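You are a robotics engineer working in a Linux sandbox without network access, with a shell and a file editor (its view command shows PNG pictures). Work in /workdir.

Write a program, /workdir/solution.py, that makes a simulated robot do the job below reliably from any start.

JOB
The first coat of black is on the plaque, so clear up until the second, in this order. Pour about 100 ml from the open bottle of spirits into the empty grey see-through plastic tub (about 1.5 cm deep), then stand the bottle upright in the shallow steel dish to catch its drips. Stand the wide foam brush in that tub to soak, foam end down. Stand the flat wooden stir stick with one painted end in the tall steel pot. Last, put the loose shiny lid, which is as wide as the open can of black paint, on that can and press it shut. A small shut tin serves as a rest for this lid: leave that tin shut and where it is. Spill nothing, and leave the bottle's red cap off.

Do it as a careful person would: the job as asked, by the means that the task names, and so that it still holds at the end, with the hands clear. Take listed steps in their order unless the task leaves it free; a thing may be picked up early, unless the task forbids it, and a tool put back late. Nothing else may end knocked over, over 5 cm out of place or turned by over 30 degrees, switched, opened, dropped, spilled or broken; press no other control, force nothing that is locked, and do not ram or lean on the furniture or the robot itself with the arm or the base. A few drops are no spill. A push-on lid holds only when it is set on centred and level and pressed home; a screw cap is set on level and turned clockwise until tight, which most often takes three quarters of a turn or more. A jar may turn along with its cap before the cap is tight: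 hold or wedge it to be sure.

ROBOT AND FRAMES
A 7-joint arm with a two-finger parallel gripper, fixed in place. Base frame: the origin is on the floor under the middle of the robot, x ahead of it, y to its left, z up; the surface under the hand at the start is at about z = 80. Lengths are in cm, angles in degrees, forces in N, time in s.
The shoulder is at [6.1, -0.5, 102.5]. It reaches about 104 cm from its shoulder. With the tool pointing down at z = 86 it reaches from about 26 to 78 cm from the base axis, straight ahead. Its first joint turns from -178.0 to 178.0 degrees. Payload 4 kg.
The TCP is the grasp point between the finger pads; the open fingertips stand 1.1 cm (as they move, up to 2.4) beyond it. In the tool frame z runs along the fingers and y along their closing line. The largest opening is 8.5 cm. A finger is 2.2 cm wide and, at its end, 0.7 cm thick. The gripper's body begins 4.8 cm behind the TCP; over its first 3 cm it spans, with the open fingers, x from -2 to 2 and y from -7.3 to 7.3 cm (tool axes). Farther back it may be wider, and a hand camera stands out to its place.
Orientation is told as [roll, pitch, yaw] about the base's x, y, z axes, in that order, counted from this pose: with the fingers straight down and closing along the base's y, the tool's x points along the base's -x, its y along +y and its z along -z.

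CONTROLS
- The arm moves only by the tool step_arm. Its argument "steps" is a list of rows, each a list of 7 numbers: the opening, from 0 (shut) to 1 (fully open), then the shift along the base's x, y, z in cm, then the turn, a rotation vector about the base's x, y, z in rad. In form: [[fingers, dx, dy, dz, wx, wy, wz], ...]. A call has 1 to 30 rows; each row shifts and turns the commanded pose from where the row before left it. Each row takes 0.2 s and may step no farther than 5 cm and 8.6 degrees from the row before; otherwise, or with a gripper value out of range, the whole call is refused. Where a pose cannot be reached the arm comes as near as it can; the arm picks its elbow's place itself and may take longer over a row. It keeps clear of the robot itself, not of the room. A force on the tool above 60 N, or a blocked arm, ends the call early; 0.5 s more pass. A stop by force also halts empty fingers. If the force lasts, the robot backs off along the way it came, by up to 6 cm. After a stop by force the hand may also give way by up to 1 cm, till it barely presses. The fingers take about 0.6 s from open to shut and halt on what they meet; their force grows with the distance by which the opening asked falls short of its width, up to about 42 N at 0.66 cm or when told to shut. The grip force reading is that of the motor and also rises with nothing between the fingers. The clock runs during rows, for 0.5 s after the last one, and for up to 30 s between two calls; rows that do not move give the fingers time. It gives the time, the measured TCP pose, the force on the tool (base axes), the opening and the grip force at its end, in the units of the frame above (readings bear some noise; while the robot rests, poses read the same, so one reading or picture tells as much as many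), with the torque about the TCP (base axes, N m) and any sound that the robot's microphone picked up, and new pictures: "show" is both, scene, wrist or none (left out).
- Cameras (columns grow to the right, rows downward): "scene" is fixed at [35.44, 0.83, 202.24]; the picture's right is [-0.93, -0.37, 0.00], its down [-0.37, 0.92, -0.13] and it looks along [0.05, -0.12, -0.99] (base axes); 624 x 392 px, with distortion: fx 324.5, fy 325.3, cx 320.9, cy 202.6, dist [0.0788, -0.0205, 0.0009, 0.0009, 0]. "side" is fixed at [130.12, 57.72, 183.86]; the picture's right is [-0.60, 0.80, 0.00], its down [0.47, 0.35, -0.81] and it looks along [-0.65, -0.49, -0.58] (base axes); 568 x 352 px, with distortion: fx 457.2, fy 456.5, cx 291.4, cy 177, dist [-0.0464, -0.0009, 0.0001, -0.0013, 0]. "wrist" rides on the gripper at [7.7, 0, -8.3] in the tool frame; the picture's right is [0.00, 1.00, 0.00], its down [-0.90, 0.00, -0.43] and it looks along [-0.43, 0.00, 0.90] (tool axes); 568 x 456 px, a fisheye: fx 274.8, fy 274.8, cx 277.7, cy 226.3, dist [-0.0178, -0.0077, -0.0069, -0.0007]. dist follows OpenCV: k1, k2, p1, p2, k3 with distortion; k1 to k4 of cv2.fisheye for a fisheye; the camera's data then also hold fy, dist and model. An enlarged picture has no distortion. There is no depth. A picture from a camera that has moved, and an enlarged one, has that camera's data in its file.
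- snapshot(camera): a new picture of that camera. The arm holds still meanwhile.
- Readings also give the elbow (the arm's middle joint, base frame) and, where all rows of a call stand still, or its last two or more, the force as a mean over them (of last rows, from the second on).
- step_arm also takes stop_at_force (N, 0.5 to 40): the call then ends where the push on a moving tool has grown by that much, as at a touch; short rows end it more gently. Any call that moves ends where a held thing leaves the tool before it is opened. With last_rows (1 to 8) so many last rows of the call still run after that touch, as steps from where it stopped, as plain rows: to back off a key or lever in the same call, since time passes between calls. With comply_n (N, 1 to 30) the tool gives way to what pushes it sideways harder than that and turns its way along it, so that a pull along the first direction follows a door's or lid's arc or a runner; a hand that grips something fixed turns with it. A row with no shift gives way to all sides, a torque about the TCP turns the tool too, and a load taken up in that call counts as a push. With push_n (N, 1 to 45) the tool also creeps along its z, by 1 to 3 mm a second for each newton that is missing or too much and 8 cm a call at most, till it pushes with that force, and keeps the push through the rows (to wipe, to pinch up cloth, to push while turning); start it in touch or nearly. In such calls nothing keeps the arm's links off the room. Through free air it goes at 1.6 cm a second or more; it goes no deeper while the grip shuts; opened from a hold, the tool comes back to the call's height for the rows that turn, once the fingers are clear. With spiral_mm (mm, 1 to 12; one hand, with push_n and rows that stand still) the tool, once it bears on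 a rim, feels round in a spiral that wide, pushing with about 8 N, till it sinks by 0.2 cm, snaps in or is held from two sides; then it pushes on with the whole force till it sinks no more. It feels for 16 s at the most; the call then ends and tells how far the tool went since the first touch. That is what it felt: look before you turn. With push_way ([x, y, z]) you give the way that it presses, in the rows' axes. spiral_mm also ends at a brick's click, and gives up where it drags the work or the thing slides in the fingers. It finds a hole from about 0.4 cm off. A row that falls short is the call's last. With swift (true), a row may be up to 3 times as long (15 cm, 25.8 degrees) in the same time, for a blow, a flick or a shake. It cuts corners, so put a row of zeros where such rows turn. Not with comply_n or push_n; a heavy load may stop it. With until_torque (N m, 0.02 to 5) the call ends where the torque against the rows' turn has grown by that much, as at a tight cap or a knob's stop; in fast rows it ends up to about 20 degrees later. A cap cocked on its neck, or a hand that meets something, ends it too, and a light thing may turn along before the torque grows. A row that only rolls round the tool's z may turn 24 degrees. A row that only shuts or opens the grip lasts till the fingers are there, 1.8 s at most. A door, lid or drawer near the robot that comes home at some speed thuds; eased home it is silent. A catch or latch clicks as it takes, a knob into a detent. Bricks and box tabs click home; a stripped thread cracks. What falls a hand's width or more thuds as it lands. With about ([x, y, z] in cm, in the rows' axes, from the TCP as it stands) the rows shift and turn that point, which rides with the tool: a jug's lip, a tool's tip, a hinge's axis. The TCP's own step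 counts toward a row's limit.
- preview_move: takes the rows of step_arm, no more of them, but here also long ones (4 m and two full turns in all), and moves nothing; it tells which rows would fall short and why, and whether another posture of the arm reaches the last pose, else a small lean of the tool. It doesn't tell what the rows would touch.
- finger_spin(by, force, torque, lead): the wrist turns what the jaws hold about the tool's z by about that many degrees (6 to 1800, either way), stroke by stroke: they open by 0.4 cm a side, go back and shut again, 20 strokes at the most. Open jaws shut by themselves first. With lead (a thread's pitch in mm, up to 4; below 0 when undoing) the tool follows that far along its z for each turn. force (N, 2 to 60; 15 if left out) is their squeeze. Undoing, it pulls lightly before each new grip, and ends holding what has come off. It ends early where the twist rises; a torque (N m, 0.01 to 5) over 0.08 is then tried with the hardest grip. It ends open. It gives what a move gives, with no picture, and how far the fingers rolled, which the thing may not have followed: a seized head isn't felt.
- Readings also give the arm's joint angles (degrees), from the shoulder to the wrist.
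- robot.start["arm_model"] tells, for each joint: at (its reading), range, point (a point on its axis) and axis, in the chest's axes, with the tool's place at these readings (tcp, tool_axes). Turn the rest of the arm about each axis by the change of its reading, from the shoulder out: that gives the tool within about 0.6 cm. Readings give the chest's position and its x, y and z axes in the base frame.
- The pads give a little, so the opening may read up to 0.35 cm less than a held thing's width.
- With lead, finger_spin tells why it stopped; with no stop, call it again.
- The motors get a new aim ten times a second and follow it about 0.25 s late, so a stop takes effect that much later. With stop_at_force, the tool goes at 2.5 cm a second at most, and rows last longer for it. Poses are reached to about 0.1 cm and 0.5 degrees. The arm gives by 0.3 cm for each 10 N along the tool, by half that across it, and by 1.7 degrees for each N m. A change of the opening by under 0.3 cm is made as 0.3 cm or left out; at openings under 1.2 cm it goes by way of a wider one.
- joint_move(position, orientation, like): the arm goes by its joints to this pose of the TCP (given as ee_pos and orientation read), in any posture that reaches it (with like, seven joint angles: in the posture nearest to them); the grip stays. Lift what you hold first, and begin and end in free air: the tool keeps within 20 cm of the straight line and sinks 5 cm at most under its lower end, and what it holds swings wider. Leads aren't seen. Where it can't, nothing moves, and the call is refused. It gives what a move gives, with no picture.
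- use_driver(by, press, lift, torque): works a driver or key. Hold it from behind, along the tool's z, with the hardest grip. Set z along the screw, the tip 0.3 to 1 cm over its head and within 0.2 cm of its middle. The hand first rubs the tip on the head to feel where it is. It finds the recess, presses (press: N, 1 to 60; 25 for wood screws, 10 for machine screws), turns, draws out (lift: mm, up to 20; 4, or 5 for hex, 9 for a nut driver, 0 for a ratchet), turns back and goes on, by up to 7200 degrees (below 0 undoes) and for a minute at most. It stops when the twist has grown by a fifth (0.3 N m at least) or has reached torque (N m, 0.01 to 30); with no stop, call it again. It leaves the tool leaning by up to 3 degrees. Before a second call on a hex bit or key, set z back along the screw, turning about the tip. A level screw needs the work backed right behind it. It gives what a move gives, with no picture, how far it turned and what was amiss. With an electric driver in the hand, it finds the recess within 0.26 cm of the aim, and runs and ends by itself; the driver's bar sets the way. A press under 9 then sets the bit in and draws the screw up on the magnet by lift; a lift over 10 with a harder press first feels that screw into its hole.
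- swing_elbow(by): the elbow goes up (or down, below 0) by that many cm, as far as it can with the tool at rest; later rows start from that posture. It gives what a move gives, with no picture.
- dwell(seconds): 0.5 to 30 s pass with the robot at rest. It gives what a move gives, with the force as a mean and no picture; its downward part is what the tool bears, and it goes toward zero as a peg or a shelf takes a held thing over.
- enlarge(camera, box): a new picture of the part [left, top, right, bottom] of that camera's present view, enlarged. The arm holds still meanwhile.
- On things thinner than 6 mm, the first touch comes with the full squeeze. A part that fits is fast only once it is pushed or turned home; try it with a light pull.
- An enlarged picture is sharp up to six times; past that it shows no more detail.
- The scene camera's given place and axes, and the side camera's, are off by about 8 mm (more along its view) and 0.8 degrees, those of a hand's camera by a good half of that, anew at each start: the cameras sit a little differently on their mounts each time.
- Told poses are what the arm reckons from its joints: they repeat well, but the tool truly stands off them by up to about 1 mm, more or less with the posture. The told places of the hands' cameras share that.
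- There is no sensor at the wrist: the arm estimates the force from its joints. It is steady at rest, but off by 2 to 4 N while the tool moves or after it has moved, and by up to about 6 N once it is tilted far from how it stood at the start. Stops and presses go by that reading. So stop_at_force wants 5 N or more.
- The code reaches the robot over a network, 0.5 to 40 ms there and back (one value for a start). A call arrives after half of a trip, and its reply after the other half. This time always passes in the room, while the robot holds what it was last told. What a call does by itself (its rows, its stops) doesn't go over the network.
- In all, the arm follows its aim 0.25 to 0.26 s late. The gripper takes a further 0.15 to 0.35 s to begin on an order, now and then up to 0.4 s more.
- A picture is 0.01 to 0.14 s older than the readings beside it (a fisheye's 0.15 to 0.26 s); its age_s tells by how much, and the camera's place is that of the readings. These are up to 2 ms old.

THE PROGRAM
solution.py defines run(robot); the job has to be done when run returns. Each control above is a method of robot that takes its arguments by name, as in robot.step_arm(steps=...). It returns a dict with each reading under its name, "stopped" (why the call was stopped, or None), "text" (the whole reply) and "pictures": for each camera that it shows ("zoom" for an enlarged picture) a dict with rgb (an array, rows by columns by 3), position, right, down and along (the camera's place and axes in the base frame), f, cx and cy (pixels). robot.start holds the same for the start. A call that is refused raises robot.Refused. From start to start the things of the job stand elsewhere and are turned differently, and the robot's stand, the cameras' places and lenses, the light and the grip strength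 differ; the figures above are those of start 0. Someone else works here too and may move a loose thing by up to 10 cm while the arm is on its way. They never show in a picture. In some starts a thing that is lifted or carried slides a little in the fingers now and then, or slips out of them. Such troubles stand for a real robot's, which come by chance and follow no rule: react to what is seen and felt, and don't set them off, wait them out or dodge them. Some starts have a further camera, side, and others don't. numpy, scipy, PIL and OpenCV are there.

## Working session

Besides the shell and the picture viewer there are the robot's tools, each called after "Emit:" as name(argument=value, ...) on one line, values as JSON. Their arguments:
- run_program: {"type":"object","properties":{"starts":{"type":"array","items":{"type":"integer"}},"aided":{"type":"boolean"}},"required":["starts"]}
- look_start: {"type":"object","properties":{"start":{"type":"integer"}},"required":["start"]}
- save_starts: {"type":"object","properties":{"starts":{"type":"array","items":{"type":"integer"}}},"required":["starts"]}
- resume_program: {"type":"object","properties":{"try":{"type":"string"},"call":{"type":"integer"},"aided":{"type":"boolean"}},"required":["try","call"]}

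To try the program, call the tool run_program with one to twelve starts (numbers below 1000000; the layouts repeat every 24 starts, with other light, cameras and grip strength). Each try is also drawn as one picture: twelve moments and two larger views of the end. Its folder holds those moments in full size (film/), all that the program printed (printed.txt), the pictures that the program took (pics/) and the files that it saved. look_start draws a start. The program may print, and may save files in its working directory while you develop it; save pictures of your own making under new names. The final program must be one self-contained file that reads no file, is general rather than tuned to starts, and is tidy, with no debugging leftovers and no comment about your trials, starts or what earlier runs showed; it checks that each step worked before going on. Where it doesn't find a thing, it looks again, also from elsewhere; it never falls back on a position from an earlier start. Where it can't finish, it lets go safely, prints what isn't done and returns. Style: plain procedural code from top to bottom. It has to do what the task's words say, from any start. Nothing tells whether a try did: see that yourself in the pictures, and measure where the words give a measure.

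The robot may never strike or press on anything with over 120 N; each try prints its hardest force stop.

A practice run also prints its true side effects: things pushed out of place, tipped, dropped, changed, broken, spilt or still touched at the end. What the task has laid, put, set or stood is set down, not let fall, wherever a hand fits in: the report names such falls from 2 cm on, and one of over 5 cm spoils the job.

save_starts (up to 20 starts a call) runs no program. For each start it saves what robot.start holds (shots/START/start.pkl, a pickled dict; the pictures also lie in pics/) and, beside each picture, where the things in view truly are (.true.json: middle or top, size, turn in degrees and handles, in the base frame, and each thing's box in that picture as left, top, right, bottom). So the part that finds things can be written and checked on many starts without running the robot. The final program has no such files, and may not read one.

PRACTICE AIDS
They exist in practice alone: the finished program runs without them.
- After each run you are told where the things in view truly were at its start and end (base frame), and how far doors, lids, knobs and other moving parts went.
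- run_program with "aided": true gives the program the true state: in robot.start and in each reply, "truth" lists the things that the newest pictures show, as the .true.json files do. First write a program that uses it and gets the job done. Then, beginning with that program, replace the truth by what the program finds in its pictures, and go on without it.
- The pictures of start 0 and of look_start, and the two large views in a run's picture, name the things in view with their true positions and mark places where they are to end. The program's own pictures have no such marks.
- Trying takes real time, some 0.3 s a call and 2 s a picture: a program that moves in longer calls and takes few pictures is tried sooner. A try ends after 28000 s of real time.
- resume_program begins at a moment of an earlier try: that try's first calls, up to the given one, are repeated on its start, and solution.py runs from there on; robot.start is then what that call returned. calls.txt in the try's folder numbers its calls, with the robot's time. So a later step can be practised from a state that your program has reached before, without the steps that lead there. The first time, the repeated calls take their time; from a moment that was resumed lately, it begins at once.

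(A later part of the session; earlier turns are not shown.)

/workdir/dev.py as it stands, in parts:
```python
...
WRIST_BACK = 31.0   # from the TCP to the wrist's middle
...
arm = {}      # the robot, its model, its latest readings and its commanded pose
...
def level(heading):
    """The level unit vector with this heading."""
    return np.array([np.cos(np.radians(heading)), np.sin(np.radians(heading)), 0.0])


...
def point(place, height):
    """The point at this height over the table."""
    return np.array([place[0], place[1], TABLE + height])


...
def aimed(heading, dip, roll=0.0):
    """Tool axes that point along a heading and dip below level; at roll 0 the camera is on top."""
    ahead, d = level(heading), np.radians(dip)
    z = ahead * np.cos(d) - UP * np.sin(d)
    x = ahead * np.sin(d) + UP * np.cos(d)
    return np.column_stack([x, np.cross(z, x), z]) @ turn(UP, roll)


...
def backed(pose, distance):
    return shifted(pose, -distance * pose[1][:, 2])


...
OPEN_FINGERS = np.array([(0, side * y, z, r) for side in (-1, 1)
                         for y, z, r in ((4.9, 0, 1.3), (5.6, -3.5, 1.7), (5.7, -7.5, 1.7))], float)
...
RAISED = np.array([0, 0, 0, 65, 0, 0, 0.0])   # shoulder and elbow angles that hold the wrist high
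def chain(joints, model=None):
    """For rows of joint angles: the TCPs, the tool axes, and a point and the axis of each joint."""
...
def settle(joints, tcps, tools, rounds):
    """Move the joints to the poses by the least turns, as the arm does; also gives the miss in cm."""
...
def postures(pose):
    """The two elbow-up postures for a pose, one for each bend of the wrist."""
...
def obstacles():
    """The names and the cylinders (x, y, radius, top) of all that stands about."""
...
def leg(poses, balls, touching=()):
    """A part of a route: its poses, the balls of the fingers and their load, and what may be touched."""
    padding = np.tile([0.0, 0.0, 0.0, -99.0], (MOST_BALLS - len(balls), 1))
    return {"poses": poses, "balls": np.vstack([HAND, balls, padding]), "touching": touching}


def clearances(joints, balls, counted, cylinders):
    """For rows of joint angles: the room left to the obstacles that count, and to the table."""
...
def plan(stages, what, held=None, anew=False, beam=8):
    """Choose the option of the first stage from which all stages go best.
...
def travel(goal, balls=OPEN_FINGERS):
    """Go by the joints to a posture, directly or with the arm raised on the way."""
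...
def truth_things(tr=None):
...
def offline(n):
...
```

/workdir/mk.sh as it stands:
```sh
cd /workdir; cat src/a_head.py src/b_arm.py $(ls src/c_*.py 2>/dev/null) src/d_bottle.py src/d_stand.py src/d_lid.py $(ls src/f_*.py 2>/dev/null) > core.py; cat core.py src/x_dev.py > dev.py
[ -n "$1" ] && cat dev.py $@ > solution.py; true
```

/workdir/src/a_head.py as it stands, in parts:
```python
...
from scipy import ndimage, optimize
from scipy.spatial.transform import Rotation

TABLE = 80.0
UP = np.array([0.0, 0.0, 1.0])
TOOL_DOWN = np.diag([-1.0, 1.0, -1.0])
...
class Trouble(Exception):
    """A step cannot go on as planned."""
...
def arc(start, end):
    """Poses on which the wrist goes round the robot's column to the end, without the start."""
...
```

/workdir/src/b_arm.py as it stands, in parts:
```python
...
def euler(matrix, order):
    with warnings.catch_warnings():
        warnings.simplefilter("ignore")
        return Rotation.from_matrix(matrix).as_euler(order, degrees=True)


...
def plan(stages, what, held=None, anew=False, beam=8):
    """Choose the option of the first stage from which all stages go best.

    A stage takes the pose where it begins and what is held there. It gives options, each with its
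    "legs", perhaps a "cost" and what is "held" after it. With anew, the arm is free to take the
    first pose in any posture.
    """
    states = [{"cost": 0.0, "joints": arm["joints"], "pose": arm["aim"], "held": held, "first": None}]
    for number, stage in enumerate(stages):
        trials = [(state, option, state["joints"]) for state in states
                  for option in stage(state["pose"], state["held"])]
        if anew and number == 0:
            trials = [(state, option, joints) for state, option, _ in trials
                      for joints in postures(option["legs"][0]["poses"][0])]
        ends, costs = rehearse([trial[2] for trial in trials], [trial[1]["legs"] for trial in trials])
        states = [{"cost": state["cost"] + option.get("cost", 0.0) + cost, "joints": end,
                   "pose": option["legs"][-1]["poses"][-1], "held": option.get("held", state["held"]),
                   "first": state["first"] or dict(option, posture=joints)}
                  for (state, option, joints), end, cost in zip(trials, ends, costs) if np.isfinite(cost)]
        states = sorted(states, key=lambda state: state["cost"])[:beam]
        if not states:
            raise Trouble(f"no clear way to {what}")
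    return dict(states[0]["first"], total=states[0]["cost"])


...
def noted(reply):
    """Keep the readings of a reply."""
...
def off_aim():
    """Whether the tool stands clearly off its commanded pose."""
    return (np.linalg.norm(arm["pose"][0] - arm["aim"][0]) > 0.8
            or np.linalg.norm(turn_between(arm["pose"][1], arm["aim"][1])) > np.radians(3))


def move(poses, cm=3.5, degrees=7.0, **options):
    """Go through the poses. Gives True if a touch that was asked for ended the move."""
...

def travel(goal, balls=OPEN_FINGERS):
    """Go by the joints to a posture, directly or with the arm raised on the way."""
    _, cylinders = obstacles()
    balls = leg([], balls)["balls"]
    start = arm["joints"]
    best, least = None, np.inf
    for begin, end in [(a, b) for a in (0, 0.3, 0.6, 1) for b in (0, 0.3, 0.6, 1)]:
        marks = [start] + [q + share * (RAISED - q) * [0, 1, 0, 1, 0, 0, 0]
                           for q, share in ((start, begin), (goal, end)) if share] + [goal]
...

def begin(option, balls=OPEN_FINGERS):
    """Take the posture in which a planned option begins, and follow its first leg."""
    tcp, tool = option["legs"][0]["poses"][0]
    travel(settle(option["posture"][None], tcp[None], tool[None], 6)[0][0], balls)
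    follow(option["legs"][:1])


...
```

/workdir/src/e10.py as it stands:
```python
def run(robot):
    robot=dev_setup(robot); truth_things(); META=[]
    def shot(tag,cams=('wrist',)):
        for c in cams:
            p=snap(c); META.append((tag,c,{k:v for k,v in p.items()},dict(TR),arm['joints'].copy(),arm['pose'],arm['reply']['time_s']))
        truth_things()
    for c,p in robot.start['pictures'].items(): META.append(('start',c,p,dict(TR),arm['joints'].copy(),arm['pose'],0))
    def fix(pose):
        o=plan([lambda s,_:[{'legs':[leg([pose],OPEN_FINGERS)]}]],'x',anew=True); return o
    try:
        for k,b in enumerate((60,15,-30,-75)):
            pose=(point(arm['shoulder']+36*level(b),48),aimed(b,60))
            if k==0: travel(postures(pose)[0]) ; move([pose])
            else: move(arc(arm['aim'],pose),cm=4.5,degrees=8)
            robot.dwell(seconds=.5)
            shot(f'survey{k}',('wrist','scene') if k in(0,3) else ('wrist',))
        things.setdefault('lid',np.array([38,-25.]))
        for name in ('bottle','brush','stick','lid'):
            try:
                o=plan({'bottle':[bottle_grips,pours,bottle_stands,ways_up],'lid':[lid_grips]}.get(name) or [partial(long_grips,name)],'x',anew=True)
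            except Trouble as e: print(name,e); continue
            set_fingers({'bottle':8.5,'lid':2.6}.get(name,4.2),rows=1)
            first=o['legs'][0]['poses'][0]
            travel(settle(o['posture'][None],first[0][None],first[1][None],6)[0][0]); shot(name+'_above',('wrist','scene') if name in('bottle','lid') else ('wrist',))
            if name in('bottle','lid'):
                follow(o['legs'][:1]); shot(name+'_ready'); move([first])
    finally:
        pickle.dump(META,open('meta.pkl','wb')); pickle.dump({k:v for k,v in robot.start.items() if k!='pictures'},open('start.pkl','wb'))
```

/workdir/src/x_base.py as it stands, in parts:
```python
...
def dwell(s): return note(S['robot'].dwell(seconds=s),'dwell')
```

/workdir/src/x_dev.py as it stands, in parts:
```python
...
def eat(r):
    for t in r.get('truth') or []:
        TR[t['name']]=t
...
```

```bash
cd /workdir && python3 - <<'EOF'
s=open('src/e10.py').read()
s=s.replace("for k,b in enumerate((60,15,-30,-75)):","for k,(b,d) in enumerate(((55,72),(25,52),(-10,75),(-45,52),(-78,72))):")
s=s.replace("pose=(point(arm['shoulder']+36*level(b),48),aimed(b,60))","pose=backed((point(arm['shoulder']+27*level(b),75),aimed(b,d)),-WRIST_BACK)")
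s=s.replace("if k in(0,3)","if k in(0,4)")
open('src/e10.py','w').write(s)
EOF
sh mk.sh src/e10.py; python3 - <<'EOF'
from dev import *
np.set_printoptions(suppress=True,precision=1,linewidth=160)
s,tr=offline(0)
for b,d in ((55,72),(25,52),(-10,75),(-45,52),(-78,72)):
    pose=backed((point(arm['shoulder']+27*level(b),75),aimed(b,d)),-WRIST_BACK); print(pose[0],postures(pose)[0])
EOF
```

```text
[ 27.   30.  125.5] [55.  -3.6  0.  74.  -0.  91.5  0. ]
[ 47.8  19.5 130.6] [25.  -3.6  0.  74.  -0.  71.5  0. ]
[ 40.5  -6.1 125.1] [-10.   -3.6   0.   74.   -0.   94.5   0. ]
[ 38.6 -32.6 130.6] [-45.   -3.6   0.   74.   -0.   71.5   0. ]
[ 13.6 -35.8 125.5] [-78.   -3.6   0.   74.   -0.   91.5   0. ]
```

Emit:
run_program(starts=[48,50,51,52,53,54,55,56,57,58,59,60], aided=true)

```text
start 48: the program ran to its end; ended at 76 s after 50 calls; force stops 0; side effects: none; picture: runs/017_start48/film.png
truly, at the start (base frame, cm): spirits bottle middle [59.1, 28.1, 92.1], turned -37.0 degrees; rinsing tub middle [55.2, 4.0, 84.7], turned 128.0 degrees; dish top [30.5, 14.7, 80.4], turned -19.0 degrees; wide foam brush middle [61.3, -28.2, 80.8], turned -114.0 degrees; stir stick middle [46.0, -2.0, 80.2], turned -90.0 degrees; brush pot middle [27.5, -49.2, 85.2], turned -129.0 degrees; black enamel can middle [80.4, -13.8, 85.4], turned -111.0 degrees; steel parts dish middle [30.5, 14.7, 82.0], turned -19.0 degrees; black enamel can lid middle [38.0, -25.0, 87.9], turned -90.0 degrees; lid middle [50.0, 30.0, 81.1], turned -90.0 degrees; small enamel tin middle [38.0, -25.0, 83.5], turned -90.0 degrees
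truly, at the end (base frame, cm): spirits bottle middle [59.1, 28.1, 92.1], turned -37.0 degrees; rinsing tub middle [55.2, 4.0, 84.7], turned 128.0 degrees; dish top [30.5, 14.7, 80.4], turned -19.0 degrees; wide foam brush middle [61.3, -28.2, 80.8], turned -114.0 degrees; stir stick middle [46.0, -2.0, 80.2], turned -90.0 degrees; brush pot middle [27.5, -49.2, 85.2], turned -129.0 degrees; black enamel can middle [80.4, -13.8, 85.4], turned -111.0 degrees; black enamel can lid middle [38.0, -25.0, 87.9], turned -90.0 degrees; small enamel tin middle [38.0, -25.0, 83.5], turned -90.0 degrees; wide foam brush head middle [57.9, -35.8, 81.1]
truly, parts that move: desk fan vanes turns from 0 (shut) to 180 (open) degrees: 0 at the start, 0 to 0 on the way, 0 at the end; desk fan speed dial turns from 0 (shut) to 120 (open) degrees: 0 at the start, 0 to 0 on the way, 0 at the end; turntable tray turns from 0 (shut) to 360 (open) degrees: -0 at the start, -0 to -0 on the way, -0 at the end

start 50: the program ran to its end; ended at 74 s after 50 calls; force stops 0; side effects: none; picture: runs/017_start50/film.png
truly, at the start (base frame, cm): spirits bottle middle [60.4, 52.6, 92.1], turned 118.0 degrees; rinsing tub middle [64.1, 17.1, 84.7], turned -16.0 degrees; dish top [33.5, 36.2, 80.4], turned -177.0 degrees; wide foam brush middle [53.0, -0.4, 80.8], turned 57.0 degrees; stir stick middle [48.0, 28.6, 80.2], turned 79.0 degrees; brush pot middle [31.8, -12.4, 85.2], turned -108.0 degrees; black enamel can middle [85.1, 6.7, 85.4], turned -48.0 degrees; black enamel can lid middle [38.0, 5.0, 87.9], turned -90.0 degrees; turntable tray middle [58.4, -33.9, 85.1], turned to -0.0 degrees (shut 0.0, open 360.0); small enamel tin middle [38.0, 5.0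, 83.5], turned -90.0 degrees; wide foam brush head middle [57.6, 6.5, 81.1]
truly, at the end (base frame, cm): spirits bottle middle [60.4, 52.6, 92.1], turned 118.0 degrees; rinsing tub middle [64.1, 17.1, 84.7], turned -16.0 degrees; dish top [33.5, 36.2, 80.4], turned -177.0 degrees; wide foam brush middle [53.0, -0.4, 80.8], turned 57.0 degrees; stir stick middle [48.0, 28.6, 80.2], turned 79.0 degrees; brush pot middle [31.8, -12.4, 85.2], turned -108.0 degrees; black enamel can middle [85.1, 6.7, 85.4], turned -48.0 degrees; black enamel can lid middle [38.0, 5.0, 87.9], turned -90.0 degrees; small enamel tin middle [38.0, 5.0, 83.5], turned -90.0 degrees; steel parts dish middle [33.5, 36.2, 82.0], turned -177.0 degrees; wide foam brush head middle [57.6, 6.5, 81.1]
truly, parts that move: turntable tray turns from 0 (shut) to 360 (open) degrees: -0 at the start, -0 to -0 on the way, -0 at the end

start 51: the program crashed; ended at 29 s after 23 calls; force stops 0; side effects: none; picture: runs/017_start51/film.png
truly, at the start (base frame, cm): spirits bottle middle [67.9, -15.7, 92.1], turned -141.0 degrees; rinsing tub middle [61.2, -27.3, 84.7], turned 145.0 degrees; dish top [49.8, 3.4, 80.4], turned -31.0 degrees; wide foam brush middle [42.7, -41.5, 80.8], turned 4.0 degrees; stir stick middle [52.3, -19.8, 80.2], turned -135.0 degrees; brush pot middle [7.8, -33.9, 85.2], turned -28.0 degrees; black enamel can middle [63.3, -55.6, 85.4], turned -50.0 degrees; black enamel can lid middle [30.4, -30.4, 87.9], turned -135.0 degrees; small enamel tin middle [30.4, -30.4, 83.5], turned -135.0 degrees
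truly, at the end (base frame, cm): spirits bottle middle [67.9, -15.7, 92.1], turned -141.0 degrees; rinsing tub middle [61.2, -27.3, 84.7], turned 145.0 degrees; dish top [49.8, 3.4, 80.4], turned -31.0 degrees; wide foam brush middle [42.7, -41.5, 80.8], turned 4.0 degrees; stir stick middle [52.3, -19.8, 80.2], turned -135.0 degrees; brush pot middle [7.8, -33.9, 85.2], turned -28.0 degrees; black enamel can middle [63.3, -55.6, 85.4], turned -50.0 degrees
Traceback (most recent call last):
  File "solution.py", line 665, in run
    travel(settle(o['posture'][None],first[0][None],first[1][None],6)[0][0]); shot(name+'_above',('wrist','scene') if name in('bottle','lid') else ('wrist',))
    ~~~~~~^^^^^^^^^^^^^^^^^^^^^^^^^^^^^^^^^^^^^^^^^^^^^^^^^^^^^^^^^^^^^^^^^^
  File "solution.py", line 347, in travel
    reply = noted(arm["robot"].joint_move(position=tcp.tolist(), like=joints.tolist(),
                  ~~~~~~~~~~~~~~~~~~~~~~~^^^^^^^^^^^^^^^^^^^^^^^^^^^^^^^^^^^^^^^^^^^^^
  File "solution.py", line 582, in f
    r=getattr(s.r,name)(**kw); s.n+=1; eat(r)
Refused: it found no way there; nothing moved

start 52: the program crashed; ended at 31 s after 23 calls; force stops 0; side effects: none; picture: runs/017_start52/film.png
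truly, at the start (base frame, cm): spirits bottle middle [77.7, -8.4, 92.1], turned 46.0 degrees; rinsing tub middle [60.3, -27.4, 84.7], turned 48.0 degrees; dish top [52.5, 12.8, 80.4], turned 60.0 degrees; wide foam brush middle [42.3, -36.1, 80.8], turned 22.0 degrees; stir stick middle [53.7, -10.6, 80.2], turned -136.0 degrees; brush pot middle [1.3, -39.6, 85.2], turned -170.0 degrees; black enamel can middle [58.7, -48.1, 85.4], turned -13.0 degrees; black enamel can lid middle [26.9, -26.9, 87.9], turned -135.0 degrees; small enamel tin middle [26.9, -26.9, 83.5], turned -135.0 degrees; wide foam brush head middle [50.1, -33.0, 81.1]
truly, at the end (base frame, cm): spirits bottle middle [77.7, -8.4, 92.1], turned 46.0 degrees; rinsing tub middle [60.3, -27.4, 84.7], turned 48.0 degrees; dish top [52.5, 12.8, 80.4], turned 60.0 degrees; wide foam brush middle [42.3, -36.1, 80.8], turned 22.0 degrees; stir stick middle [53.7, -10.6, 80.2], turned -136.0 degrees; brush pot middle [1.3, -39.6, 85.2], turned -170.0 degrees; black enamel can middle [58.7, -48.1, 85.4], turned -13.0 degrees
Traceback (most recent call last):
  File "solution.py", line 665, in run
    travel(settle(o['posture'][None],first[0][None],first[1][None],6)[0][0]); shot(name+'_above',('wrist','scene') if name in('bottle','lid') else ('wrist',))
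    ~~~~~~^^^^^^^^^^^^^^^^^^^^^^^^^^^^^^^^^^^^^^^^^^^^^^^^^^^^^^^^^^^^^^^^^^
  File "solution.py", line 347, in travel
    reply = noted(arm["robot"].joint_move(position=tcp.tolist(), like=joints.tolist(),
                  ~~~~~~~~~~~~~~~~~~~~~~~^^^^^^^^^^^^^^^^^^^^^^^^^^^^^^^^^^^^^^^^^^^^^
  File "solution.py", line 582, in f
    r=getattr(s.r,name)(**kw); s.n+=1; eat(r)
Refused: it found no way there; nothing moved

start 53: the program ran to its end; ended at 79 s after 51 calls; force stops 0; side effects: none; picture: runs/017_start53/film.png
truly, at the start (base frame, cm): spirits bottle middle [60.5, -26.8, 92.1], turned 147.0 degrees; rinsing tub middle [50.1, -35.1, 84.7], turned -95.0 degrees; dish top [53.0, 14.2, 80.4], turned -121.0 degrees; wide foam brush middle [25.0, -44.6, 80.8], turned -166.0 degrees; stir stick middle [45.3, -19.8, 80.2], turned -135.0 degrees; brush pot middle [4.6, -49.1, 85.2], turned -72.0 degrees; black enamel can middle [57.4, -63.3, 85.4], turned 53.0 degrees; black enamel can lid middle [23.3, -30.4, 87.9], turned -135.0 degrees; small enamel tin middle [23.3, -30.4, 83.5], turned -135.0 degrees; wide foam brush head middle [16.9, -46.6, 81.1]
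truly, at the end (base frame, cm): spirits bottle middle [60.5, -26.8, 92.1], turned 147.0 degrees; rinsing tub middle [50.1, -35.1, 84.7], turned -95.0 degrees; dish top [53.0, 14.2, 80.4], turned -121.0 degrees; wide foam brush middle [25.0, -44.6, 80.8], turned -166.0 degrees; stir stick middle [45.3, -19.8, 80.2], turned -135.0 degrees; brush pot middle [4.6, -49.1, 85.2], turned -72.0 degrees; black enamel can middle [57.4, -63.3, 85.4], turned 53.0 degrees; black enamel can lid middle [23.3, -30.4, 87.9], turned -135.0 degrees; small enamel tin middle [23.3, -30.4, 83.5], turned -135.0 degrees; wide foam brush head middle [16.9, -46.6, 81.1]; turntable tray middle [10.3, -72.3, 85.1], turned to -0.0 degrees (shut 0.0, open 360.0)
truly, parts that move: turntable tray turns from 0 (shut) to 360 (open) degrees: -0 at the start, -0 to -0 on the way, -0 at the end

start 54: the program ran to its end; ended at 88 s after 51 calls; force stops 0; side effects: none; picture: runs/017_start54/film.png
truly, at the start (base frame, cm): spirits bottle middle [57.6, -25.4, 92.1], turned 134.0 degrees; rinsing tub middle [46.9, -31.3, 84.7], turned -20.0 degrees; dish top [57.6, 2.8, 80.4], turned 49.0 degrees; wide foam brush middle [23.0, -53.4, 80.8], turned 29.0 degrees; stir stick middle [33.1, -32.0, 80.2], turned 140.0 degrees; brush pot middle [5.2, -43.4, 85.2], turned 22.0 degrees; black enamel can middle [59.7, -63.6, 85.4], turned -64.0 degrees; steel parts dish middle [57.6, 2.8, 82.0], turned 49.0 degrees; black enamel can lid middle [19.8, -33.9, 87.9], turned -135.0 degrees; lid middle [67.2, -3.5, 81.1], turned -135.0 degrees; small enamel tin middle [19.8, -33.9, 83.5], turned -135.0 degrees
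truly, at the end (base frame, cm): spirits bottle middle [57.6, -25.4, 92.1], turned 134.0 degrees; rinsing tub middle [46.9, -31.3, 84.7], turned -20.0 degrees; dish top [57.6, 2.8, 80.4], turned 49.0 degrees; wide foam brush middle [23.0, -53.4, 80.8], turned 29.0 degrees; stir stick middle [33.1, -32.0, 80.2], turned 140.0 degrees; brush pot middle [5.2, -43.4, 85.2], turned 22.0 degrees; black enamel can middle [59.7, -63.6, 85.4], turned -64.0 degrees; black enamel can lid middle [19.8, -33.9, 87.9], turned -135.0 degrees; small enamel tin middle [19.8, -33.9, 83.5], turned -135.0 degrees; wide foam brush head middle [30.3, -49.4, 81.1]
truly, parts that move: desk fan vanes turns from 0 (shut) to 180 (open) degrees: 0 at the start, 0 to 0 on the way, 0 at the end; desk fan speed dial turns from 0 (shut) to 120 (open) degrees: 0 at the start, 0 to 0 on the way, 0 at the end; turntable tray turns from 0 (shut) to 360 (open) degrees: -0 at the start, -0 to -0 on the way, -0 at the end

start 55: the program ran to its end; ended at 81 s after 50 calls; force stops 0; side effects: none; picture: runs/017_start55/film.png
truly, at the start (base frame, cm): spirits bottle middle [64.8, -13.0, 92.1], turned 39.0 degrees; rinsing tub middle [56.9, -26.6, 84.7], turned -76.0 degrees; dish top [47.7, 6.4, 80.4], turned 97.0 degrees; wide foam brush middle [20.7, -53.0, 80.8], turned -168.0 degrees; stir stick middle [41.2, -25.7, 80.2], turned -134.0 degrees; brush pot middle [4.7, -31.5, 85.2], turned -72.0 degrees; black enamel can middle [49.4, -53.8, 85.4], turned -121.0 degrees; black enamel can lid middle [23.3, -30.4, 87.9], turned -135.0 degrees; steel parts dish middle [47.7, 6.4, 82.0], turned 97.0 degrees; small enamel tin middle [23.3, -30.4, 83.5], turned -135.0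 degrees
truly, at the end (base frame, cm): spirits bottle middle [64.8, -13.0, 92.1], turned 39.0 degrees; rinsing tub middle [56.9, -26.6, 84.7], turned -76.0 degrees; dish top [47.7, 6.4, 80.4], turned 97.0 degrees; wide foam brush middle [20.7, -53.0, 80.8], turned -168.0 degrees; stir stick middle [41.2, -25.7, 80.2], turned -134.0 degrees; brush pot middle [4.7, -31.5, 85.2], turned -72.0 degrees; black enamel can middle [49.4, -53.8, 85.4], turned -121.0 degrees; black enamel can lid middle [23.3, -30.4, 87.9], turned -135.0 degrees; small enamel tin middle [23.3, -30.4, 83.5], turned -135.0 degrees; steel parts dish middle [47.7, 6.4, 82.0], turned 97.0 degrees; wide foam brush head middle [12.5, -54.6, 81.1]
truly, parts that move: desk fan vanes turns from 0 (shut) to 180 (open) degrees: 0 at the start, 0 to 0 on the way, 0 at the end; turntable tray turns from 0 (shut) to 360 (open) degrees: 0 at the start, 0 to 0 on the way, 0 at the end

start 56: the program ran to its end; ended at 79 s after 50 calls; force stops 0; side effects: none; picture: runs/017_start56/film.png
truly, at the start (base frame, cm): spirits bottle middle [69.0, -12.0, 92.1], turned -135.0 degrees; rinsing tub middle [58.3, -25.1, 84.7], turned 16.0 degrees; dish top [49.6, 12.7, 80.4], turned -158.0 degrees; wide foam brush middle [36.8, -40.6, 80.8], turned -163.0 degrees; stir stick middle [48.8, -16.3, 80.2], turned -135.0 degrees; brush pot middle [9.3, -33.9, 85.2], turned -19.0 degrees; black enamel can middle [71.8, -51.4, 85.4], turned 1.0 degrees; black enamel can lid middle [26.9, -26.9, 87.9], turned -135.0 degrees; small enamel tin middle [26.9, -26.9, 83.5], turned -135.0 degrees; wide foam brush head middle [28.8, -43.1, 81.1]
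truly, at the end (base frame, cm): spirits bottle middle [69.0, -12.0, 92.1], turned -135.0 degrees; rinsing tub middle [58.3, -25.1, 84.7], turned 16.0 degrees; dish top [49.6, 12.7, 80.4], turned -158.0 degrees; wide foam brush middle [36.8, -40.6, 80.8], turned -163.0 degrees; stir stick middle [48.8, -16.3, 80.2], turned -135.0 degrees; brush pot middle [9.3, -33.9, 85.2], turned -19.0 degrees; black enamel can middle [71.8, -51.4, 85.4], turned 1.0 degrees; black enamel can lid middle [26.9, -26.9, 87.9], turned -135.0 degrees; small enamel tin middle [26.9, -26.9, 83.5], turned -135.0 degrees; wide foam brush head middle [28.8, -43.1, 81.1]; steel parts dish middle [49.6, 12.7, 82.0], turned -158.0 degrees
truly, parts that move: turntable tray turns from 0 (shut) to 360 (open) degrees: -0 at the start, -0 to -0 on the way, -0 at the end

start 57: the program crashed; ended at 62 s after 41 calls; force stops 0; side effects: none; picture: runs/017_start57/film.png
truly, at the start (base frame, cm): spirits bottle middle [60.8, -28.0, 92.1], turned -126.0 degrees; rinsing tub middle [48.1, -38.2, 84.7], turned -46.0 degrees; dish top [40.4, -2.3, 80.4], turned 102.0 degrees; wide foam brush middle [33.1, -50.4, 80.8], turned 33.0 degrees; stir stick middle [48.8, -18.8, 80.2], turned 52.0 degrees; brush pot middle [-0.3, -35.7, 85.2], turned -108.0 degrees; black enamel can middle [53.8, -52.7, 85.4], turned 109.0 degrees; black enamel can lid middle [23.3, -30.4, 87.9], turned -135.0 degrees; small enamel tin middle [23.3, -30.4, 83.5], turned -135.0 degrees; wide foam brush head middle [40.1, -45.8, 81.2]; steel parts dish middle [40.4, -2.3, 82.0], turned 102.0 degrees
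truly, at the end (base frame, cm): spirits bottle middle [60.8, -28.0, 92.1], turned -126.0 degrees; rinsing tub middle [48.1, -38.2, 84.7], turned -46.0 degrees; dish top [40.4, -2.3, 80.4], turned 102.0 degrees; wide foam brush middle [33.1, -50.4, 80.8], turned 33.0 degrees; stir stick middle [48.8, -18.8, 80.2], turned 52.0 degrees; brush pot middle [-0.3, -35.7, 85.2], turned -108.0 degrees; black enamel can middle [53.8, -52.7, 85.4], turned 109.0 degrees; steel parts dish middle [40.4, -2.3, 82.0], turned 102.0 degrees; black enamel can lid middle [23.3, -30.4, 87.9], turned -135.0 degrees; small enamel tin middle [23.3, -30.4, 83.5], turned -135.0 degrees; wide foam brush head middle [40.1, -45.8, 81.2]; lid middle [70.7, 0.0, 81.1], turned -135.0 degrees; dust rag middle [87.3, -26.0, 80.3], its own corners [[86.2, -6.9, 80.3], [68.9, -26.3, 80.4], [88.2, -44.1, 80.3], [105.6, -24.7, 80.4]], 100% lying open
truly, parts that move: desk fan vanes turns from 0 (shut) to 180 (open) degrees: 0 at the start, 0 to 0 on the way, 0 at the end; turntable tray turns from 0 (shut) to 360 (open) degrees: -0 at the start, -0 to -0 on the way, -0 at the end
Traceback (most recent call last):
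  File "solution.py", line 665, in run
    travel(settle(o['posture'][None],first[0][None],first[1][None],6)[0][0]); shot(name+'_above',('wrist','scene') if name in('bottle','lid') else ('wrist',))
    ~~~~~~^^^^^^^^^^^^^^^^^^^^^^^^^^^^^^^^^^^^^^^^^^^^^^^^^^^^^^^^^^^^^^^^^^
  File "solution.py", line 342, in travel
    raise Trouble("no clear way for a change of posture")
<run_path>.Trouble: no clear way for a change of posture

start 58: the program ran to its end; ended at 75 s after 48 calls; force stops 0; side effects: none; picture: runs/017_start58/film.png
truly, at the start (base frame, cm): spirits bottle middle [59.4, 39.5, 92.1], turned -84.0 degrees; rinsing tub middle [66.9, 20.0, 84.7], turned -85.0 degrees; dish top [25.8, 48.5, 80.4], turned -4.0 degrees; wide foam brush middle [59.4, -8.3, 80.8], turned -20.0 degrees; stir stick middle [49.3, 17.9, 80.2], turned 103.0 degrees; brush pot middle [34.8, -39.3, 85.2], turned -34.0 degrees; black enamel can middle [76.2, 0.8, 85.4], turned 80.0 degrees; black enamel can lid middle [38.0, -5.0, 87.9], turned -90.0 degrees; small enamel tin middle [38.0, -5.0, 83.5], turned -90.0 degrees
truly, at the end (base frame, cm): spirits bottle middle [59.4, 39.5, 92.1], turned -84.0 degrees; rinsing tub middle [66.9, 20.0, 84.7], turned -85.0 degrees; dish top [25.8, 48.5, 80.4], turned -4.0 degrees; wide foam brush middle [59.4, -8.3, 80.8], turned -20.0 degrees; stir stick middle [49.3, 17.9, 80.2], turned 103.0 degrees; brush pot middle [34.8, -39.3, 85.2], turned -34.0 degrees; black enamel can middle [76.2, 0.8, 85.4], turned 80.0 degrees; black enamel can lid middle [38.0, -5.0, 87.9], turned -90.0 degrees; small enamel tin middle [38.0, -5.0, 83.5], turned -90.0 degrees; wide foam brush head middle [67.3, -11.1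, 81.1]
truly, parts that move: turntable tray turns from 0 (shut) to 360 (open) degrees: -0 at the start, -0 to -0 on the way, -0 at the end

start 59: the program crashed; ended at 68 s after 46 calls; force stops 0; side effects: none; picture: runs/017_start59/film.png
truly, at the start (base frame, cm): spirits bottle middle [63.9, -15.2, 92.1], turned 78.0 degrees; rinsing tub middle [50.0, -34.1, 84.7], turned -94.0 degrees; dish top [42.5, 5.6, 80.4], turned -31.0 degrees; wide foam brush middle [28.1, -44.4, 80.8], turned -169.0 degrees; stir stick middle [45.3, -19.8, 80.2], turned -135.0 degrees; brush pot middle [4.0, -31.0, 85.2], turned 35.0 degrees; black enamel can middle [57.9, -60.3, 85.4], turned 123.0 degrees; steel parts dish middle [42.5, 5.6, 82.0], turned -31.0 degrees; black enamel can lid middle [23.3, -30.4, 87.9], turned -135.0 degrees
truly, at the end (base frame, cm): spirits bottle middle [63.9, -15.2, 92.1], turned 78.0 degrees; rinsing tub middle [50.0, -34.1, 84.7], turned -94.0 degrees; dish top [42.5, 5.6, 80.4], turned -31.0 degrees; wide foam brush middle [28.1, -44.4, 80.8], turned -169.0 degrees; stir stick middle [45.3, -19.8, 80.2], turned -135.0 degrees; brush pot middle [4.0, -31.0, 85.2], turned 35.0 degrees; black enamel can middle [57.9, -60.3, 85.4], turned 123.0 degrees; steel parts dish middle [42.5, 5.6, 82.0], turned -31.0 degrees; black enamel can lid middle [23.3, -30.4, 87.9], turned -135.0 degrees; small enamel tin middle [23.3, -30.4, 83.5], turned -135.0 degrees; lid middle [70.7, 0.0, 81.1], turned -135.0 degrees; wide foam brush head middle [19.9, -46.0, 81.1]; dust rag middle [87.3, -26.0, 80.3], its own corners [[86.2, -6.9, 80.3], [68.9, -26.3, 80.4], [88.2, -44.1, 80.3], [105.6, -24.7, 80.4]], 100% lying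 open
truly, parts that move: turntable tray turns from 0 (shut) to 360 (open) degrees: -0 at the start, -0 to -0 on the way, -0 at the end
Traceback (most recent call last):
  File "solution.py", line 665, in run
    travel(settle(o['posture'][None],first[0][None],first[1][None],6)[0][0]); shot(name+'_above',('wrist','scene') if name in('bottle','lid') else ('wrist',))
    ~~~~~~^^^^^^^^^^^^^^^^^^^^^^^^^^^^^^^^^^^^^^^^^^^^^^^^^^^^^^^^^^^^^^^^^^
  File "solution.py", line 342, in travel
    raise Trouble("no clear way for a change of posture")
<run_path>.Trouble: no clear way for a change of posture

start 60: the program ran to its end; ended at 91 s after 51 calls; force stops 0; side effects: none; picture: runs/017_start60/film.png
truly, at the start (base frame, cm): spirits bottle middle [61.4, -10.9, 92.1], turned -81.0 degrees; rinsing tub middle [61.7, -39.1, 84.7], turned 134.0 degrees; dish top [32.9, -15.3, 80.4], turned -63.0 degrees; wide foam brush middle [25.9, -51.0, 80.8], turned -174.0 degrees; stir stick middle [46.0, -29.8, 80.2], turned 64.0 degrees; brush pot middle [2.3, -61.1, 85.2], turned -85.0 degrees; black enamel can middle [60.1, -62.9, 85.4], turned -88.0 degrees; black enamel can lid middle [23.3, -37.5, 87.9], turned -135.0 degrees; small enamel tin middle [23.3, -37.5, 83.5], turned -135.0 degrees; wide foam brush head middle [17.6, -51.9, 81.1]
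truly, at the end (base frame, cm): spirits bottle middle [61.4, -10.9, 92.1], turned -81.0 degrees; rinsing tub middle [61.7, -39.1, 84.7], turned 134.0 degrees; dish top [32.9, -15.3, 80.4], turned -63.0 degrees; wide foam brush middle [25.9, -51.0, 80.8], turned -174.0 degrees; stir stick middle [46.0, -29.8, 80.2], turned 64.0 degrees; brush pot middle [2.3, -61.1, 85.2], turned -85.0 degrees; black enamel can middle [60.1, -62.9, 85.4], turned -88.0 degrees; black enamel can lid middle [23.3, -37.5, 87.9], turned -135.0 degrees; small enamel tin middle [23.3, -37.5, 83.5], turned -135.0 degrees; wide foam brush head middle [17.6, -51.9, 81.1]; steel parts dish middle [32.9, -15.3, 82.0], turned -63.0 degrees
truly, parts that move: desk fan vanes turns from 0 (shut) to 180 (open) degrees: 0 at the start, 0 to 0 on the way, 0 at the end; turntable tray turns from 0 (shut) to 360 (open) degrees: -0 at the start, -0 to -0 on the way, -0 at the end
```

```bash
cd /workdir
for n in 51 52 57 59; do tail -3 runs/017_start$n/spy.txt | cut -c1-200; cat runs/017_start$n/out.txt; done
cat > t_tr.py <<'EOF'
from dev import *
np.set_printoptions(suppress=True,precision=0,linewidth=160)
class R:
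    def joint_move(s,position,like,orientation):
        print('  jm',np.array(position),np.array(like))
        return {'joint angles':like,'ee_pos':position,'orientation':orientation,'stopped':None}
arm['robot']=R()
for n,name in ((51,'brush'),(52,'brush'),(57,'lid'),(59,'lid')):
    M=pickle.load(open(f'runs/017_start{n}/meta.pkl','rb')); offline(n-48); truth_things(M[-1][3]); print(n,M[-1][0])
    q=eval([l for l in open(f'runs/017_start{n}/spy.txt')][-1].split('q=')[1].split(']')[0]+']'); 
    arm['joints']=np.array(q,float); print(arm['joints'],M[-1][4]); 
    o=plan({'lid':[lid_grips]}.get(name) or [partial(long_grips,name)],'x',anew=True)
    first=o['legs'][0]['poses'][0]; g=settle(o['posture'][None],first[0][None],first[1][None],6)[0][0]; print('goal',g)
    try: travel(g)
    except Trouble as e: print(e)
EOF
python3 t_tr.py
```

```text
18 dwell t=24.6 p=[13.6, -35.77, 125.62] o=[-0.2, 18.1, 101.9] F=[0.05, 0.03, 0.66] gap=8.52 g=0.1 q=[-3, -12, 57, 75, 15, 93, -14]  
21 step_arm t=26.1 p=[13.6, -35.77, 125.62] o=[-0.2, 18.1, 101.9] F=[0.05, 0.04, 0.65] gap=8.52 g=0.1 q=[-3, -12, 57, 75, 15, 93, -14]  
22 joint_move t=29.1 p=[54.16, -30.92, 136.57] o=[-23.2, 55.7, 126.7] F=[-0.7, -1.8, 1.1] gap=8.52 g=0.0 q=[8, 0, 48, 75, -15, 48, 2]  
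20 step_arm t=25.7 p=[13.58, -35.74, 125.55] o=[-0.1, 17.9, 102.0] F=[0.1, 0.62, -0.7] gap=8.51 g=0.0 q=[-4, -11, 57, 75, 14, 93, -13]  
21 joint_move t=28.5 p=[52.22, -30.85, 133.3] o=[-17.0, 51.3, 131.3] F=[1.2, 0.4, 0.8] gap=8.51 g=0.1 q=[6, -1, 45, 77, -12, 51, 2]  
22 joint_move t=31.3 p=[74.15, -13.41, 141.9] o=[-70.6, 72.4, 97.1] F=[1.4, 1.8, 1.3] gap=8.51 g=0.0 q=[12, 10, 29, 79, -37, 9, 16]  
38 step_arm t=58.1 p=[29.35, -52.86, 96.68] o=[0.1, 34.9, -146.7] F=[0.4, -0.25, -0.65] gap=4.22 g=0.1 q=[-83, 51, -1, 53, -30, 93, 118]  
39 joint_move t=61.2 p=[46.28, -21.93, 96.49] o=[0.0, -0.2, -128.0] F=[-0.8, -1.4, -1.8] gap=4.22 g=0.1 q=[-29, 24, -1, 91, 0, 65, 80]  
41 step_arm t=62.3 p=[46.28, -21.95, 96.49] o=[0.0, -0.1, -128.1] F=[-0.96, -1.45, -1.74] gap=2.64 g=0.1 q=[-29, 24, -1, 91, 0, 65, 80]  
43 joint_move t=64.2 p=[32.31, -43.47, 108.2] o=[-12.1, 26.6, 4.6] F=[-0.3, -0.9, -2.3] gap=4.22 g=0.0 q=[-42, 31, 0, 64, 28, 93, -130]  
44 joint_move t=66.5 p=[48.16, -16.93, 96.43] o=[0.0, 0.2, 45.0] F=[-0.1, -0.4, 0.4] gap=4.22 g=0.1 q=[-23, 24, -2, 92, 1, 65, -114]  
46 step_arm t=67.7 p=[48.15, -16.94, 96.43] o=[0.0, 0.2, 45.0] F=[-0.21, -0.52, 0.36] gap=2.56 g=0.1 q=[-23, 24, -2, 92, 1, 65, -114]  
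51 survey4
[  8.   0.  48.  75. -15.  48.   2.] [ -3. -12.  57.  76.  15.  93. -14.]
goal [-52.  34.   0.  75.  -0.  71.  56.]
  jm [ 51. -38. 116.] [-22.  17.  24.  75.  -8.  60.  29.]
  jm [ 39. -42.  97.] [-52.  34.   0.  75.  -0.  71.  56.]
52 survey4
[ 12.  10.  29.  79. -37.   9.  16.] [ -5. -12.  57.  75.  14.  93. -13.]
goal [-71.  29.   0.  93. -39.  65. 112.]
  jm [ 62. -35. 112.] [-29.  20.  15.  86. -38.  37.  64.]
  jm [ 38. -38.  97.] [-71.  29.   0.  93. -39.  65. 112.]
57 stick_above
[-29.  24.  -1.  91.   0.  65.  80.] [-29.  24.  -1.  91.   0.  65.  80.]
goal [-139.   53.    0.  134.  124.  -86.   95.]
no clear way for a change of posture
59 stick_above
[ -23.   24.   -2.   92.    1.   65. -114.] [ -23.   24.   -2.   92.    1.   65. -114.]
goal [  -8.   59.    0.   91. -134. -112.  111.]
no clear way for a change of posture
```

```bash
cd /workdir && cat > t_tr.py <<'EOF'
from dev import *
np.set_printoptions(suppress=True,precision=0,linewidth=160)
class R:
    def joint_move(s,position,like,orientation):
        print('  jm',np.array(position),np.array(orientation),np.array(like))
        return {'joint angles':like,'ee_pos':position,'orientation':orientation,'stopped':None}
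arm['robot']=R()
for n,name in ((51,'bottle'),(52,'bottle'),(57,'lid'),(59,'lid')):
    M=pickle.load(open(f'runs/017_start{n}/meta.pkl','rb')); offline(n-48); truth_things(M[-1][3]); print(n,M[-1][0])
    arm['joints']=M[-1][4]
    o=plan({'lid':[lid_grips],'bottle':[bottle_grips,pours,bottle_stands,ways_up]}.get(name) or [partial(long_grips,name)],'x',anew=True)
    first=o['legs'][0]['poses'][0]; g=settle(o['posture'][None],first[0][None],first[1][None],6)[0][0]; print('goal',g)
    try: travel(g)
    except Trouble as e:
        print(e); names,cyl=obstacles(); balls=leg([],OPEN_FINGERS)['balls']
        for q in np.linspace(g,g+(RAISED-g)*[0,1,0,1,0,0,0],12):
            rs=[(round(clearances(q[None],balls[None],np.ones((1,1),bool),cyl[i:i+1])[0][0],1),nm) for i,nm in enumerate(names)]
            print(q,chain(q[None])[0][0],min(rs))
print(arm['range'].T)
EOF
python3 t_tr.py; grep -c joint_move runs/017*/spy.txt | head -20; grep -h joint_move runs/017*/spy.txt | awk '{print $6}' | tr -d ']' | sort -n | tail -5
```

```text
51 survey4
goal [  25.   49.    0.   80. -105.  -89.   50.]
  jm [ 54. -31. 137.] [-24.  56. 126.] [  4.  -1.  43.  76. -15.  47.   2.]
  jm [ 74. -16. 148.] [-99.  68.  66.] [ 11.  11.  29.  76. -45.   2.  18.]
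  jm [ 77. -11. 141.] [-104.   53.   42.] [ 18.  23.  14.  76. -75. -44.  34.]
  jm [ 65.  -6. 119.] [-53.  66.  55.] [  25.   34.    0.   76. -105.  -89.   50.]
  jm [ 65.  -5. 104.] [  0.  78. 106.] [  25.   49.    0.   80. -105.  -89.   50.]
52 survey4
goal [ 27.  45.   0.  90. -91. -74.  47.]
  jm [ 52. -31. 133.] [-17.  51. 131.] [  3.  -1.  42.  77. -12.  51.   2.]
  jm [ 74. -13. 142.] [-71.  72.  97.] [ 11.  10.  28.  79. -38.  10.  17.]
  jm [ 80.  -4. 139.] [-103.   63.   56.] [ 19.  21.  14.  81. -65. -32.  32.]
  jm [ 72.   0. 122.] [-70.  68.  60.] [ 27.  31.   0.  82. -91. -74.  47.]
  jm [ 71.   0. 104.] [  0.  78. 128.] [ 27.  45.   0.  90. -91. -74.  47.]
57 stick_above
goal [-139.   53.    0.  134.  124.  -86.   95.]
no clear way for a change of posture
[-139.   53.    0.  134.  124.  -86.   95.] [ 13. -28.  97.] (np.float64(5.0), 'lid')
[-139.   48.    0.  128.  124.  -86.   95.] [ 10. -30.  96.] (np.float64(1.5), 'pot')
[-139.   43.    0.  121.  124.  -86.   95.] [  7. -33.  96.] (np.float64(-0.2), 'pot')
[-139.   38.    0.  115.  124.  -86.   95.] [  3. -36.  98.] (np.float64(2.1), 'pot')
[-139.   33.    0.  109.  124.  -86.   95.] [  0. -39. 101.] (np.float64(5.6), 'pot')
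[-139.   29.    0.  103.  124.  -86.   95.] [ -3. -42. 104.] (np.float64(11.5), 'pot')
[-139.   24.    0.   96.  124.  -86.   95.] [ -6. -44. 109.] (np.float64(13.9), 'stand')
[-139.   19.    0.   90.  124.  -86.   95.] [ -7. -45. 115.] (np.float64(12.6), 'stand')
[-139.   14.    0.   84.  124.  -86.   95.] [ -8. -46. 121.] (np.float64(11.4), 'stand')
[-139.   10.    0.   78.  124.  -86.   95.] [ -9. -46. 128.] (np.float64(10.2), 'stand')
[-139.    5.    0.   71.  124.  -86.   95.] [ -8. -46. 136.] (np.float64(8.8), 'stand')
[-139.    0.    0.   65.  124.  -86.   95.] [ -6. -44. 143.] (np.float64(8.0), 'stand')
59 stick_above
goal [  -8.   59.    0.   91. -134. -112.  111.]
no clear way for a change of posture
[  -8.   59.    0.   91. -134. -112.  111.] [ 32. -24.  97.] (np.float64(1.1), 'bottle')
[  -8.   54.    0.   89. -134. -112.  111.] [ 33. -25.  99.] (np.float64(0.2), 'bottle')
[  -8.   48.    0.   86. -134. -112.  111.] [ 35. -25. 102.] (np.float64(1.1), 'bottle')
[  -8.   43.    0.   84. -134. -112.  111.] [ 36. -25. 105.] (np.float64(5.8), 'bottle')
[  -8.   38.    0.   82. -134. -112.  111.] [ 36. -25. 109.] (np.float64(10.6), 'bottle')
[  -8.   32.    0.   79. -134. -112.  111.] [ 37. -25. 112.] (np.float64(14.0), 'stand')
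[  -8.   27.    0.   77. -134. -112.  111.] [ 37. -25. 116.] (np.float64(14.4), 'stand')
[  -8.   21.    0.   74. -134. -112.  111.] [ 36. -25. 120.] (np.float64(14.8), 'stand')
[  -8.   16.    0.   72. -134. -112.  111.] [ 35. -25. 124.] (np.float64(15.3), 'stand')
[  -8.   11.    0.   70. -134. -112.  111.] [ 34. -25. 128.] (np.float64(13.8), 'stand')
[  -8.    5.    0.   67. -134. -112.  111.] [ 32. -24. 131.] (np.float64(11.6), 'stand')
[  -8.    0.    0.   65. -134. -112.  111.] [ 29. -24. 135.] (np.float64(8.9), 'stand')
[[-175. -126. -175.    2. -175. -117. -175.]
 [ 175.  126.  175.  145.  175.  117.  175.]]
runs/017_start48/spy.txt:17
runs/017_start50/spy.txt:17
runs/017_start51/spy.txt:4
runs/017_start52/spy.txt:4
runs/017_start53/spy.txt:18
runs/017_start54/spy.txt:18
runs/017_start55/spy.txt:17
runs/017_start56/spy.txt:17
runs/017_start57/spy.txt:13
runs/017_start58/spy.txt:15
runs/017_start59/spy.txt:18
runs/017_start60/spy.txt:18
145.08
146.71
153.39
156.54
166.18
```

```bash
cd /workdir && python3 - <<'EOF'
s=open('src/b_arm.py').read()
a=s.index('def travel(');b=s.index('def begin(')
new='''def posture_route(goal, balls):
    """The postures by which the arm best gets to the goal, directly or raised on the way."""
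    ends = np.array([arm["joints"], goal])
    tcp, tool, _, _ = chain(ends)
    marks = [ends]
    for rise in (5, 10, 15, 20):
        marks.append(settle(marks[-1], tcp + rise * UP, tool, 4)[0])
    marks = np.vstack(marks[::2]).clip(*(arm["range"] + [2, -2]).T)
    marks[:2] = ends
    raising = (RAISED - marks) * [0, 1, 0, 1, 0, 0, 0]
    marks = np.vstack([marks, marks + 0.4 * raising, (marks + raising)[:2]])
    cylinders, balls = obstacles()[1], leg([], balls)["balls"]

    def freedom(path):
        room, height = clearances(path, np.tile(balls, (len(path), 1, 1)), True, cylinders)
        tcps, tools, _, _ = chain(path)
        lowest = (tcps[:, None, 2] + tools[:, 2] @ balls[:, :3].T - balls[:, 3]).min(1) - TABLE
        return np.minimum(room, np.minimum(height, lowest))

    needed = np.concatenate([np.minimum(freedom(ends) - 0.2, 1.0), np.ones(len(marks) - 2)])
    costs = np.zeros((len(marks), len(marks)))
    for i, j in zip(*np.triu_indices(len(marks), 1)):
        path = np.linspace(marks[i], marks[j], int(np.abs(marks[j] - marks[i]).max() / 3) + 2)
        free = freedom(path)
        if free.min() >= min(needed[i], needed[j]):
            costs[i, j] = 8 + len(path) + 60 * np.exp(-free / 2).sum()
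    before = csgraph.dijkstra(costs, directed=False, indices=1, return_predecessors=True)[1]
    if before[0] < 0:
        raise Trouble("no clear way for a change of posture")
    route = [before[0]]
    while route[-1] != 1:
        route.append(before[route[-1]])
    return marks[route]


def joint_step(joints):
    """Go by the joints to a posture nearby. Gives False if the arm refuses it."""
    tcp, tool = (part[0] for part in chain(joints[None])[:2])
    try:
        reply = noted(arm["robot"].joint_move(position=tcp.tolist(), like=joints.tolist(),
                                              orientation=euler(tool @ TOOL_DOWN, "xyz").tolist()))
    except arm["robot"].Refused:
        return False
    arm["aim"] = tcp, tool
    if reply["stopped"] or off_aim():
        arm["aim"] = arm["pose"]
        raise Trouble(f"a change of posture ended early ({reply['stopped']})")
    return True


def travel(goal, balls=OPEN_FINGERS):
    """Go to a posture in steps short enough to keep to the planned route."""
    start = arm["joints"]
    for mark in posture_route(goal, balls):
        done, stride = 0.0, 1 / (int((np.abs(mark - start) * [1, 1, 1, 1, 1, 1, 0.4]).max() / 55) + 1)
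        while done < 0.999:
            shares = [min(1.0, done + factor * stride) for factor in (1, 1.4, 0.6, 1.9, 0.3, 2.5)]
            done = next((share for share in shares if joint_step(start + share * (mark - start))), None)
            if done is None:
                raise Trouble("the arm refuses a change of posture")
        start = mark


'''
s=s[:a]+new+s[b:]
s=s.replace('''        states = [{"cost": state["cost"] + option.get("cost", 0.0) + cost, "joints": end,''','''        costs += [np.abs(joints - state["joints"]).sum() / 600 for state, _, joints in trials]
        states = [{"cost": state["cost"] + option.get("cost", 0.0) + cost, "joints": end,''')
open('src/b_arm.py','w').write(s)
s=open('src/a_head.py').read()
s=s.replace("from scipy.spatial","from scipy.sparse import csgraph\nfrom scipy.spatial")
open('src/a_head.py','w').write(s)
s=open('src/x_dev.py').read()
s=s.replace("            r=getattr(s.r,name)(**kw); s.n+=1; eat(r)","            try: r=getattr(s.r,name)(**kw)\n            except s.Refused as e: CALLS.write(f'REFUSED {name} {str(kw)[:400]} {e}\\n'); raise\n            s.n+=1; eat(r)")
open('src/x_dev.py','w').write(s)
s=open('src/e10.py').read()
s=s.replace("            if k==0: travel(postures(pose)[0]) ; move([pose])\n            else: move(arc(arm['aim'],pose),cm=4.5,degrees=8)\n            robot.dwell(seconds=.5)\n","            travel(postures(pose)[0])\n")
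s=s.replace("    finally:","    except Exception as e: print('EXC',e)\n    finally:")
open('src/e10.py','w').write(s)
EOF
sh mk.sh src/e10.py; sed -i 's/^class R:/class R:\n    Refused=KeyError/' t_tr.py; time python3 t_tr.py
```

```text
51 survey4
goal [  25.   49.    0.   80. -105.  -89.   50.]
  jm [ 55. -31. 136.] [-17.  57. 133.] [  4.   1.  43.  75. -15.  47.   5.]
  jm [ 77. -16. 145.] [-98.  76.  66.] [ 11.  15.  29.  75. -45.   0.  24.]
  jm [ 80. -11. 137.] [-107.   67.   35.] [ 18.  28.  14.  75. -75. -46.  43.]
  jm [ 65.  -5. 114.] [ -0.  78. 106.] [  25.   41.    0.   75. -105.  -93.   63.]
  jm [ 65.  -5. 104.] [  0.  78. 106.] [  25.   49.    0.   80. -105.  -89.   50.]
52 survey4
goal [ 11.  30.   0. 125. -39. -58.  15.]
  jm [ 20. -39. 130.] [  8.  25. 104.] [ -5.   0.  57.  65.  14.  93. -13.]
  jm [ 54. -31. 124.] [ -3.  45. 143.] [ 1.  6. 39. 83. -7. 48.  2.]
  jm [ 71. -13. 120.] [-16.  66. 149.] [  7.  11.  21. 101. -28.   2.  17.]
  jm [ 68.  -4. 114.] [ -0.  78. 158.] [ 13.  17.   2. 119. -50. -43.  32.]
  jm [ 68.  -4. 104.] [  0.  78. 158.] [ 11.  30.   0. 125. -39. -58.  15.]
57 stick_above
goal [-139.   53.    0.  134.  -56.   86.  -84.]
  jm [ 31. -28. 101.] [-22. -10. 124.] [-66.  20.  -1.  95. -20.  79.  14.]
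  jm [ 20. -32. 110.] [  0. -48.  17.] [-103.   15.   -0.   99.  -40.   94.  -53.]
  jm [  6. -34. 122.] [  70.  -26. -101.] [-140.   10.   -0.  103.  -61.  108. -120.]
  jm [ 13. -28. 107.] [  90.   -0. -105.] [-140.   33.   -0.  134.  -56.   97. -100.]
  jm [ 13. -28.  97.] [  90.    0. -105.] [-139.   53.    0.  134.  -56.   86.  -84.]
59 stick_above
goal [ -8.  59.   0.  91.  47. 112. -69.]
  jm [ 37. -25. 110.] [ 64.  22. 119.] [ -8.  35.   0.  81.  47. 112. -69.]
  jm [ 33. -25. 105.] [ 87.   0. 127.] [ -8.  48.  -0.  91.  50. 115. -60.]
  jm [ 32. -24.  97.] [ 90.   0. 125.] [ -8.  59.   0.  91.  47. 112. -69.]
[[-175. -126. -175.    2. -175. -117. -175.]
 [ 175.  126.  175.  145.  175.  117.  175.]]
real	0m2.832s
user	0m2.821s
sys	0m0.139s
```

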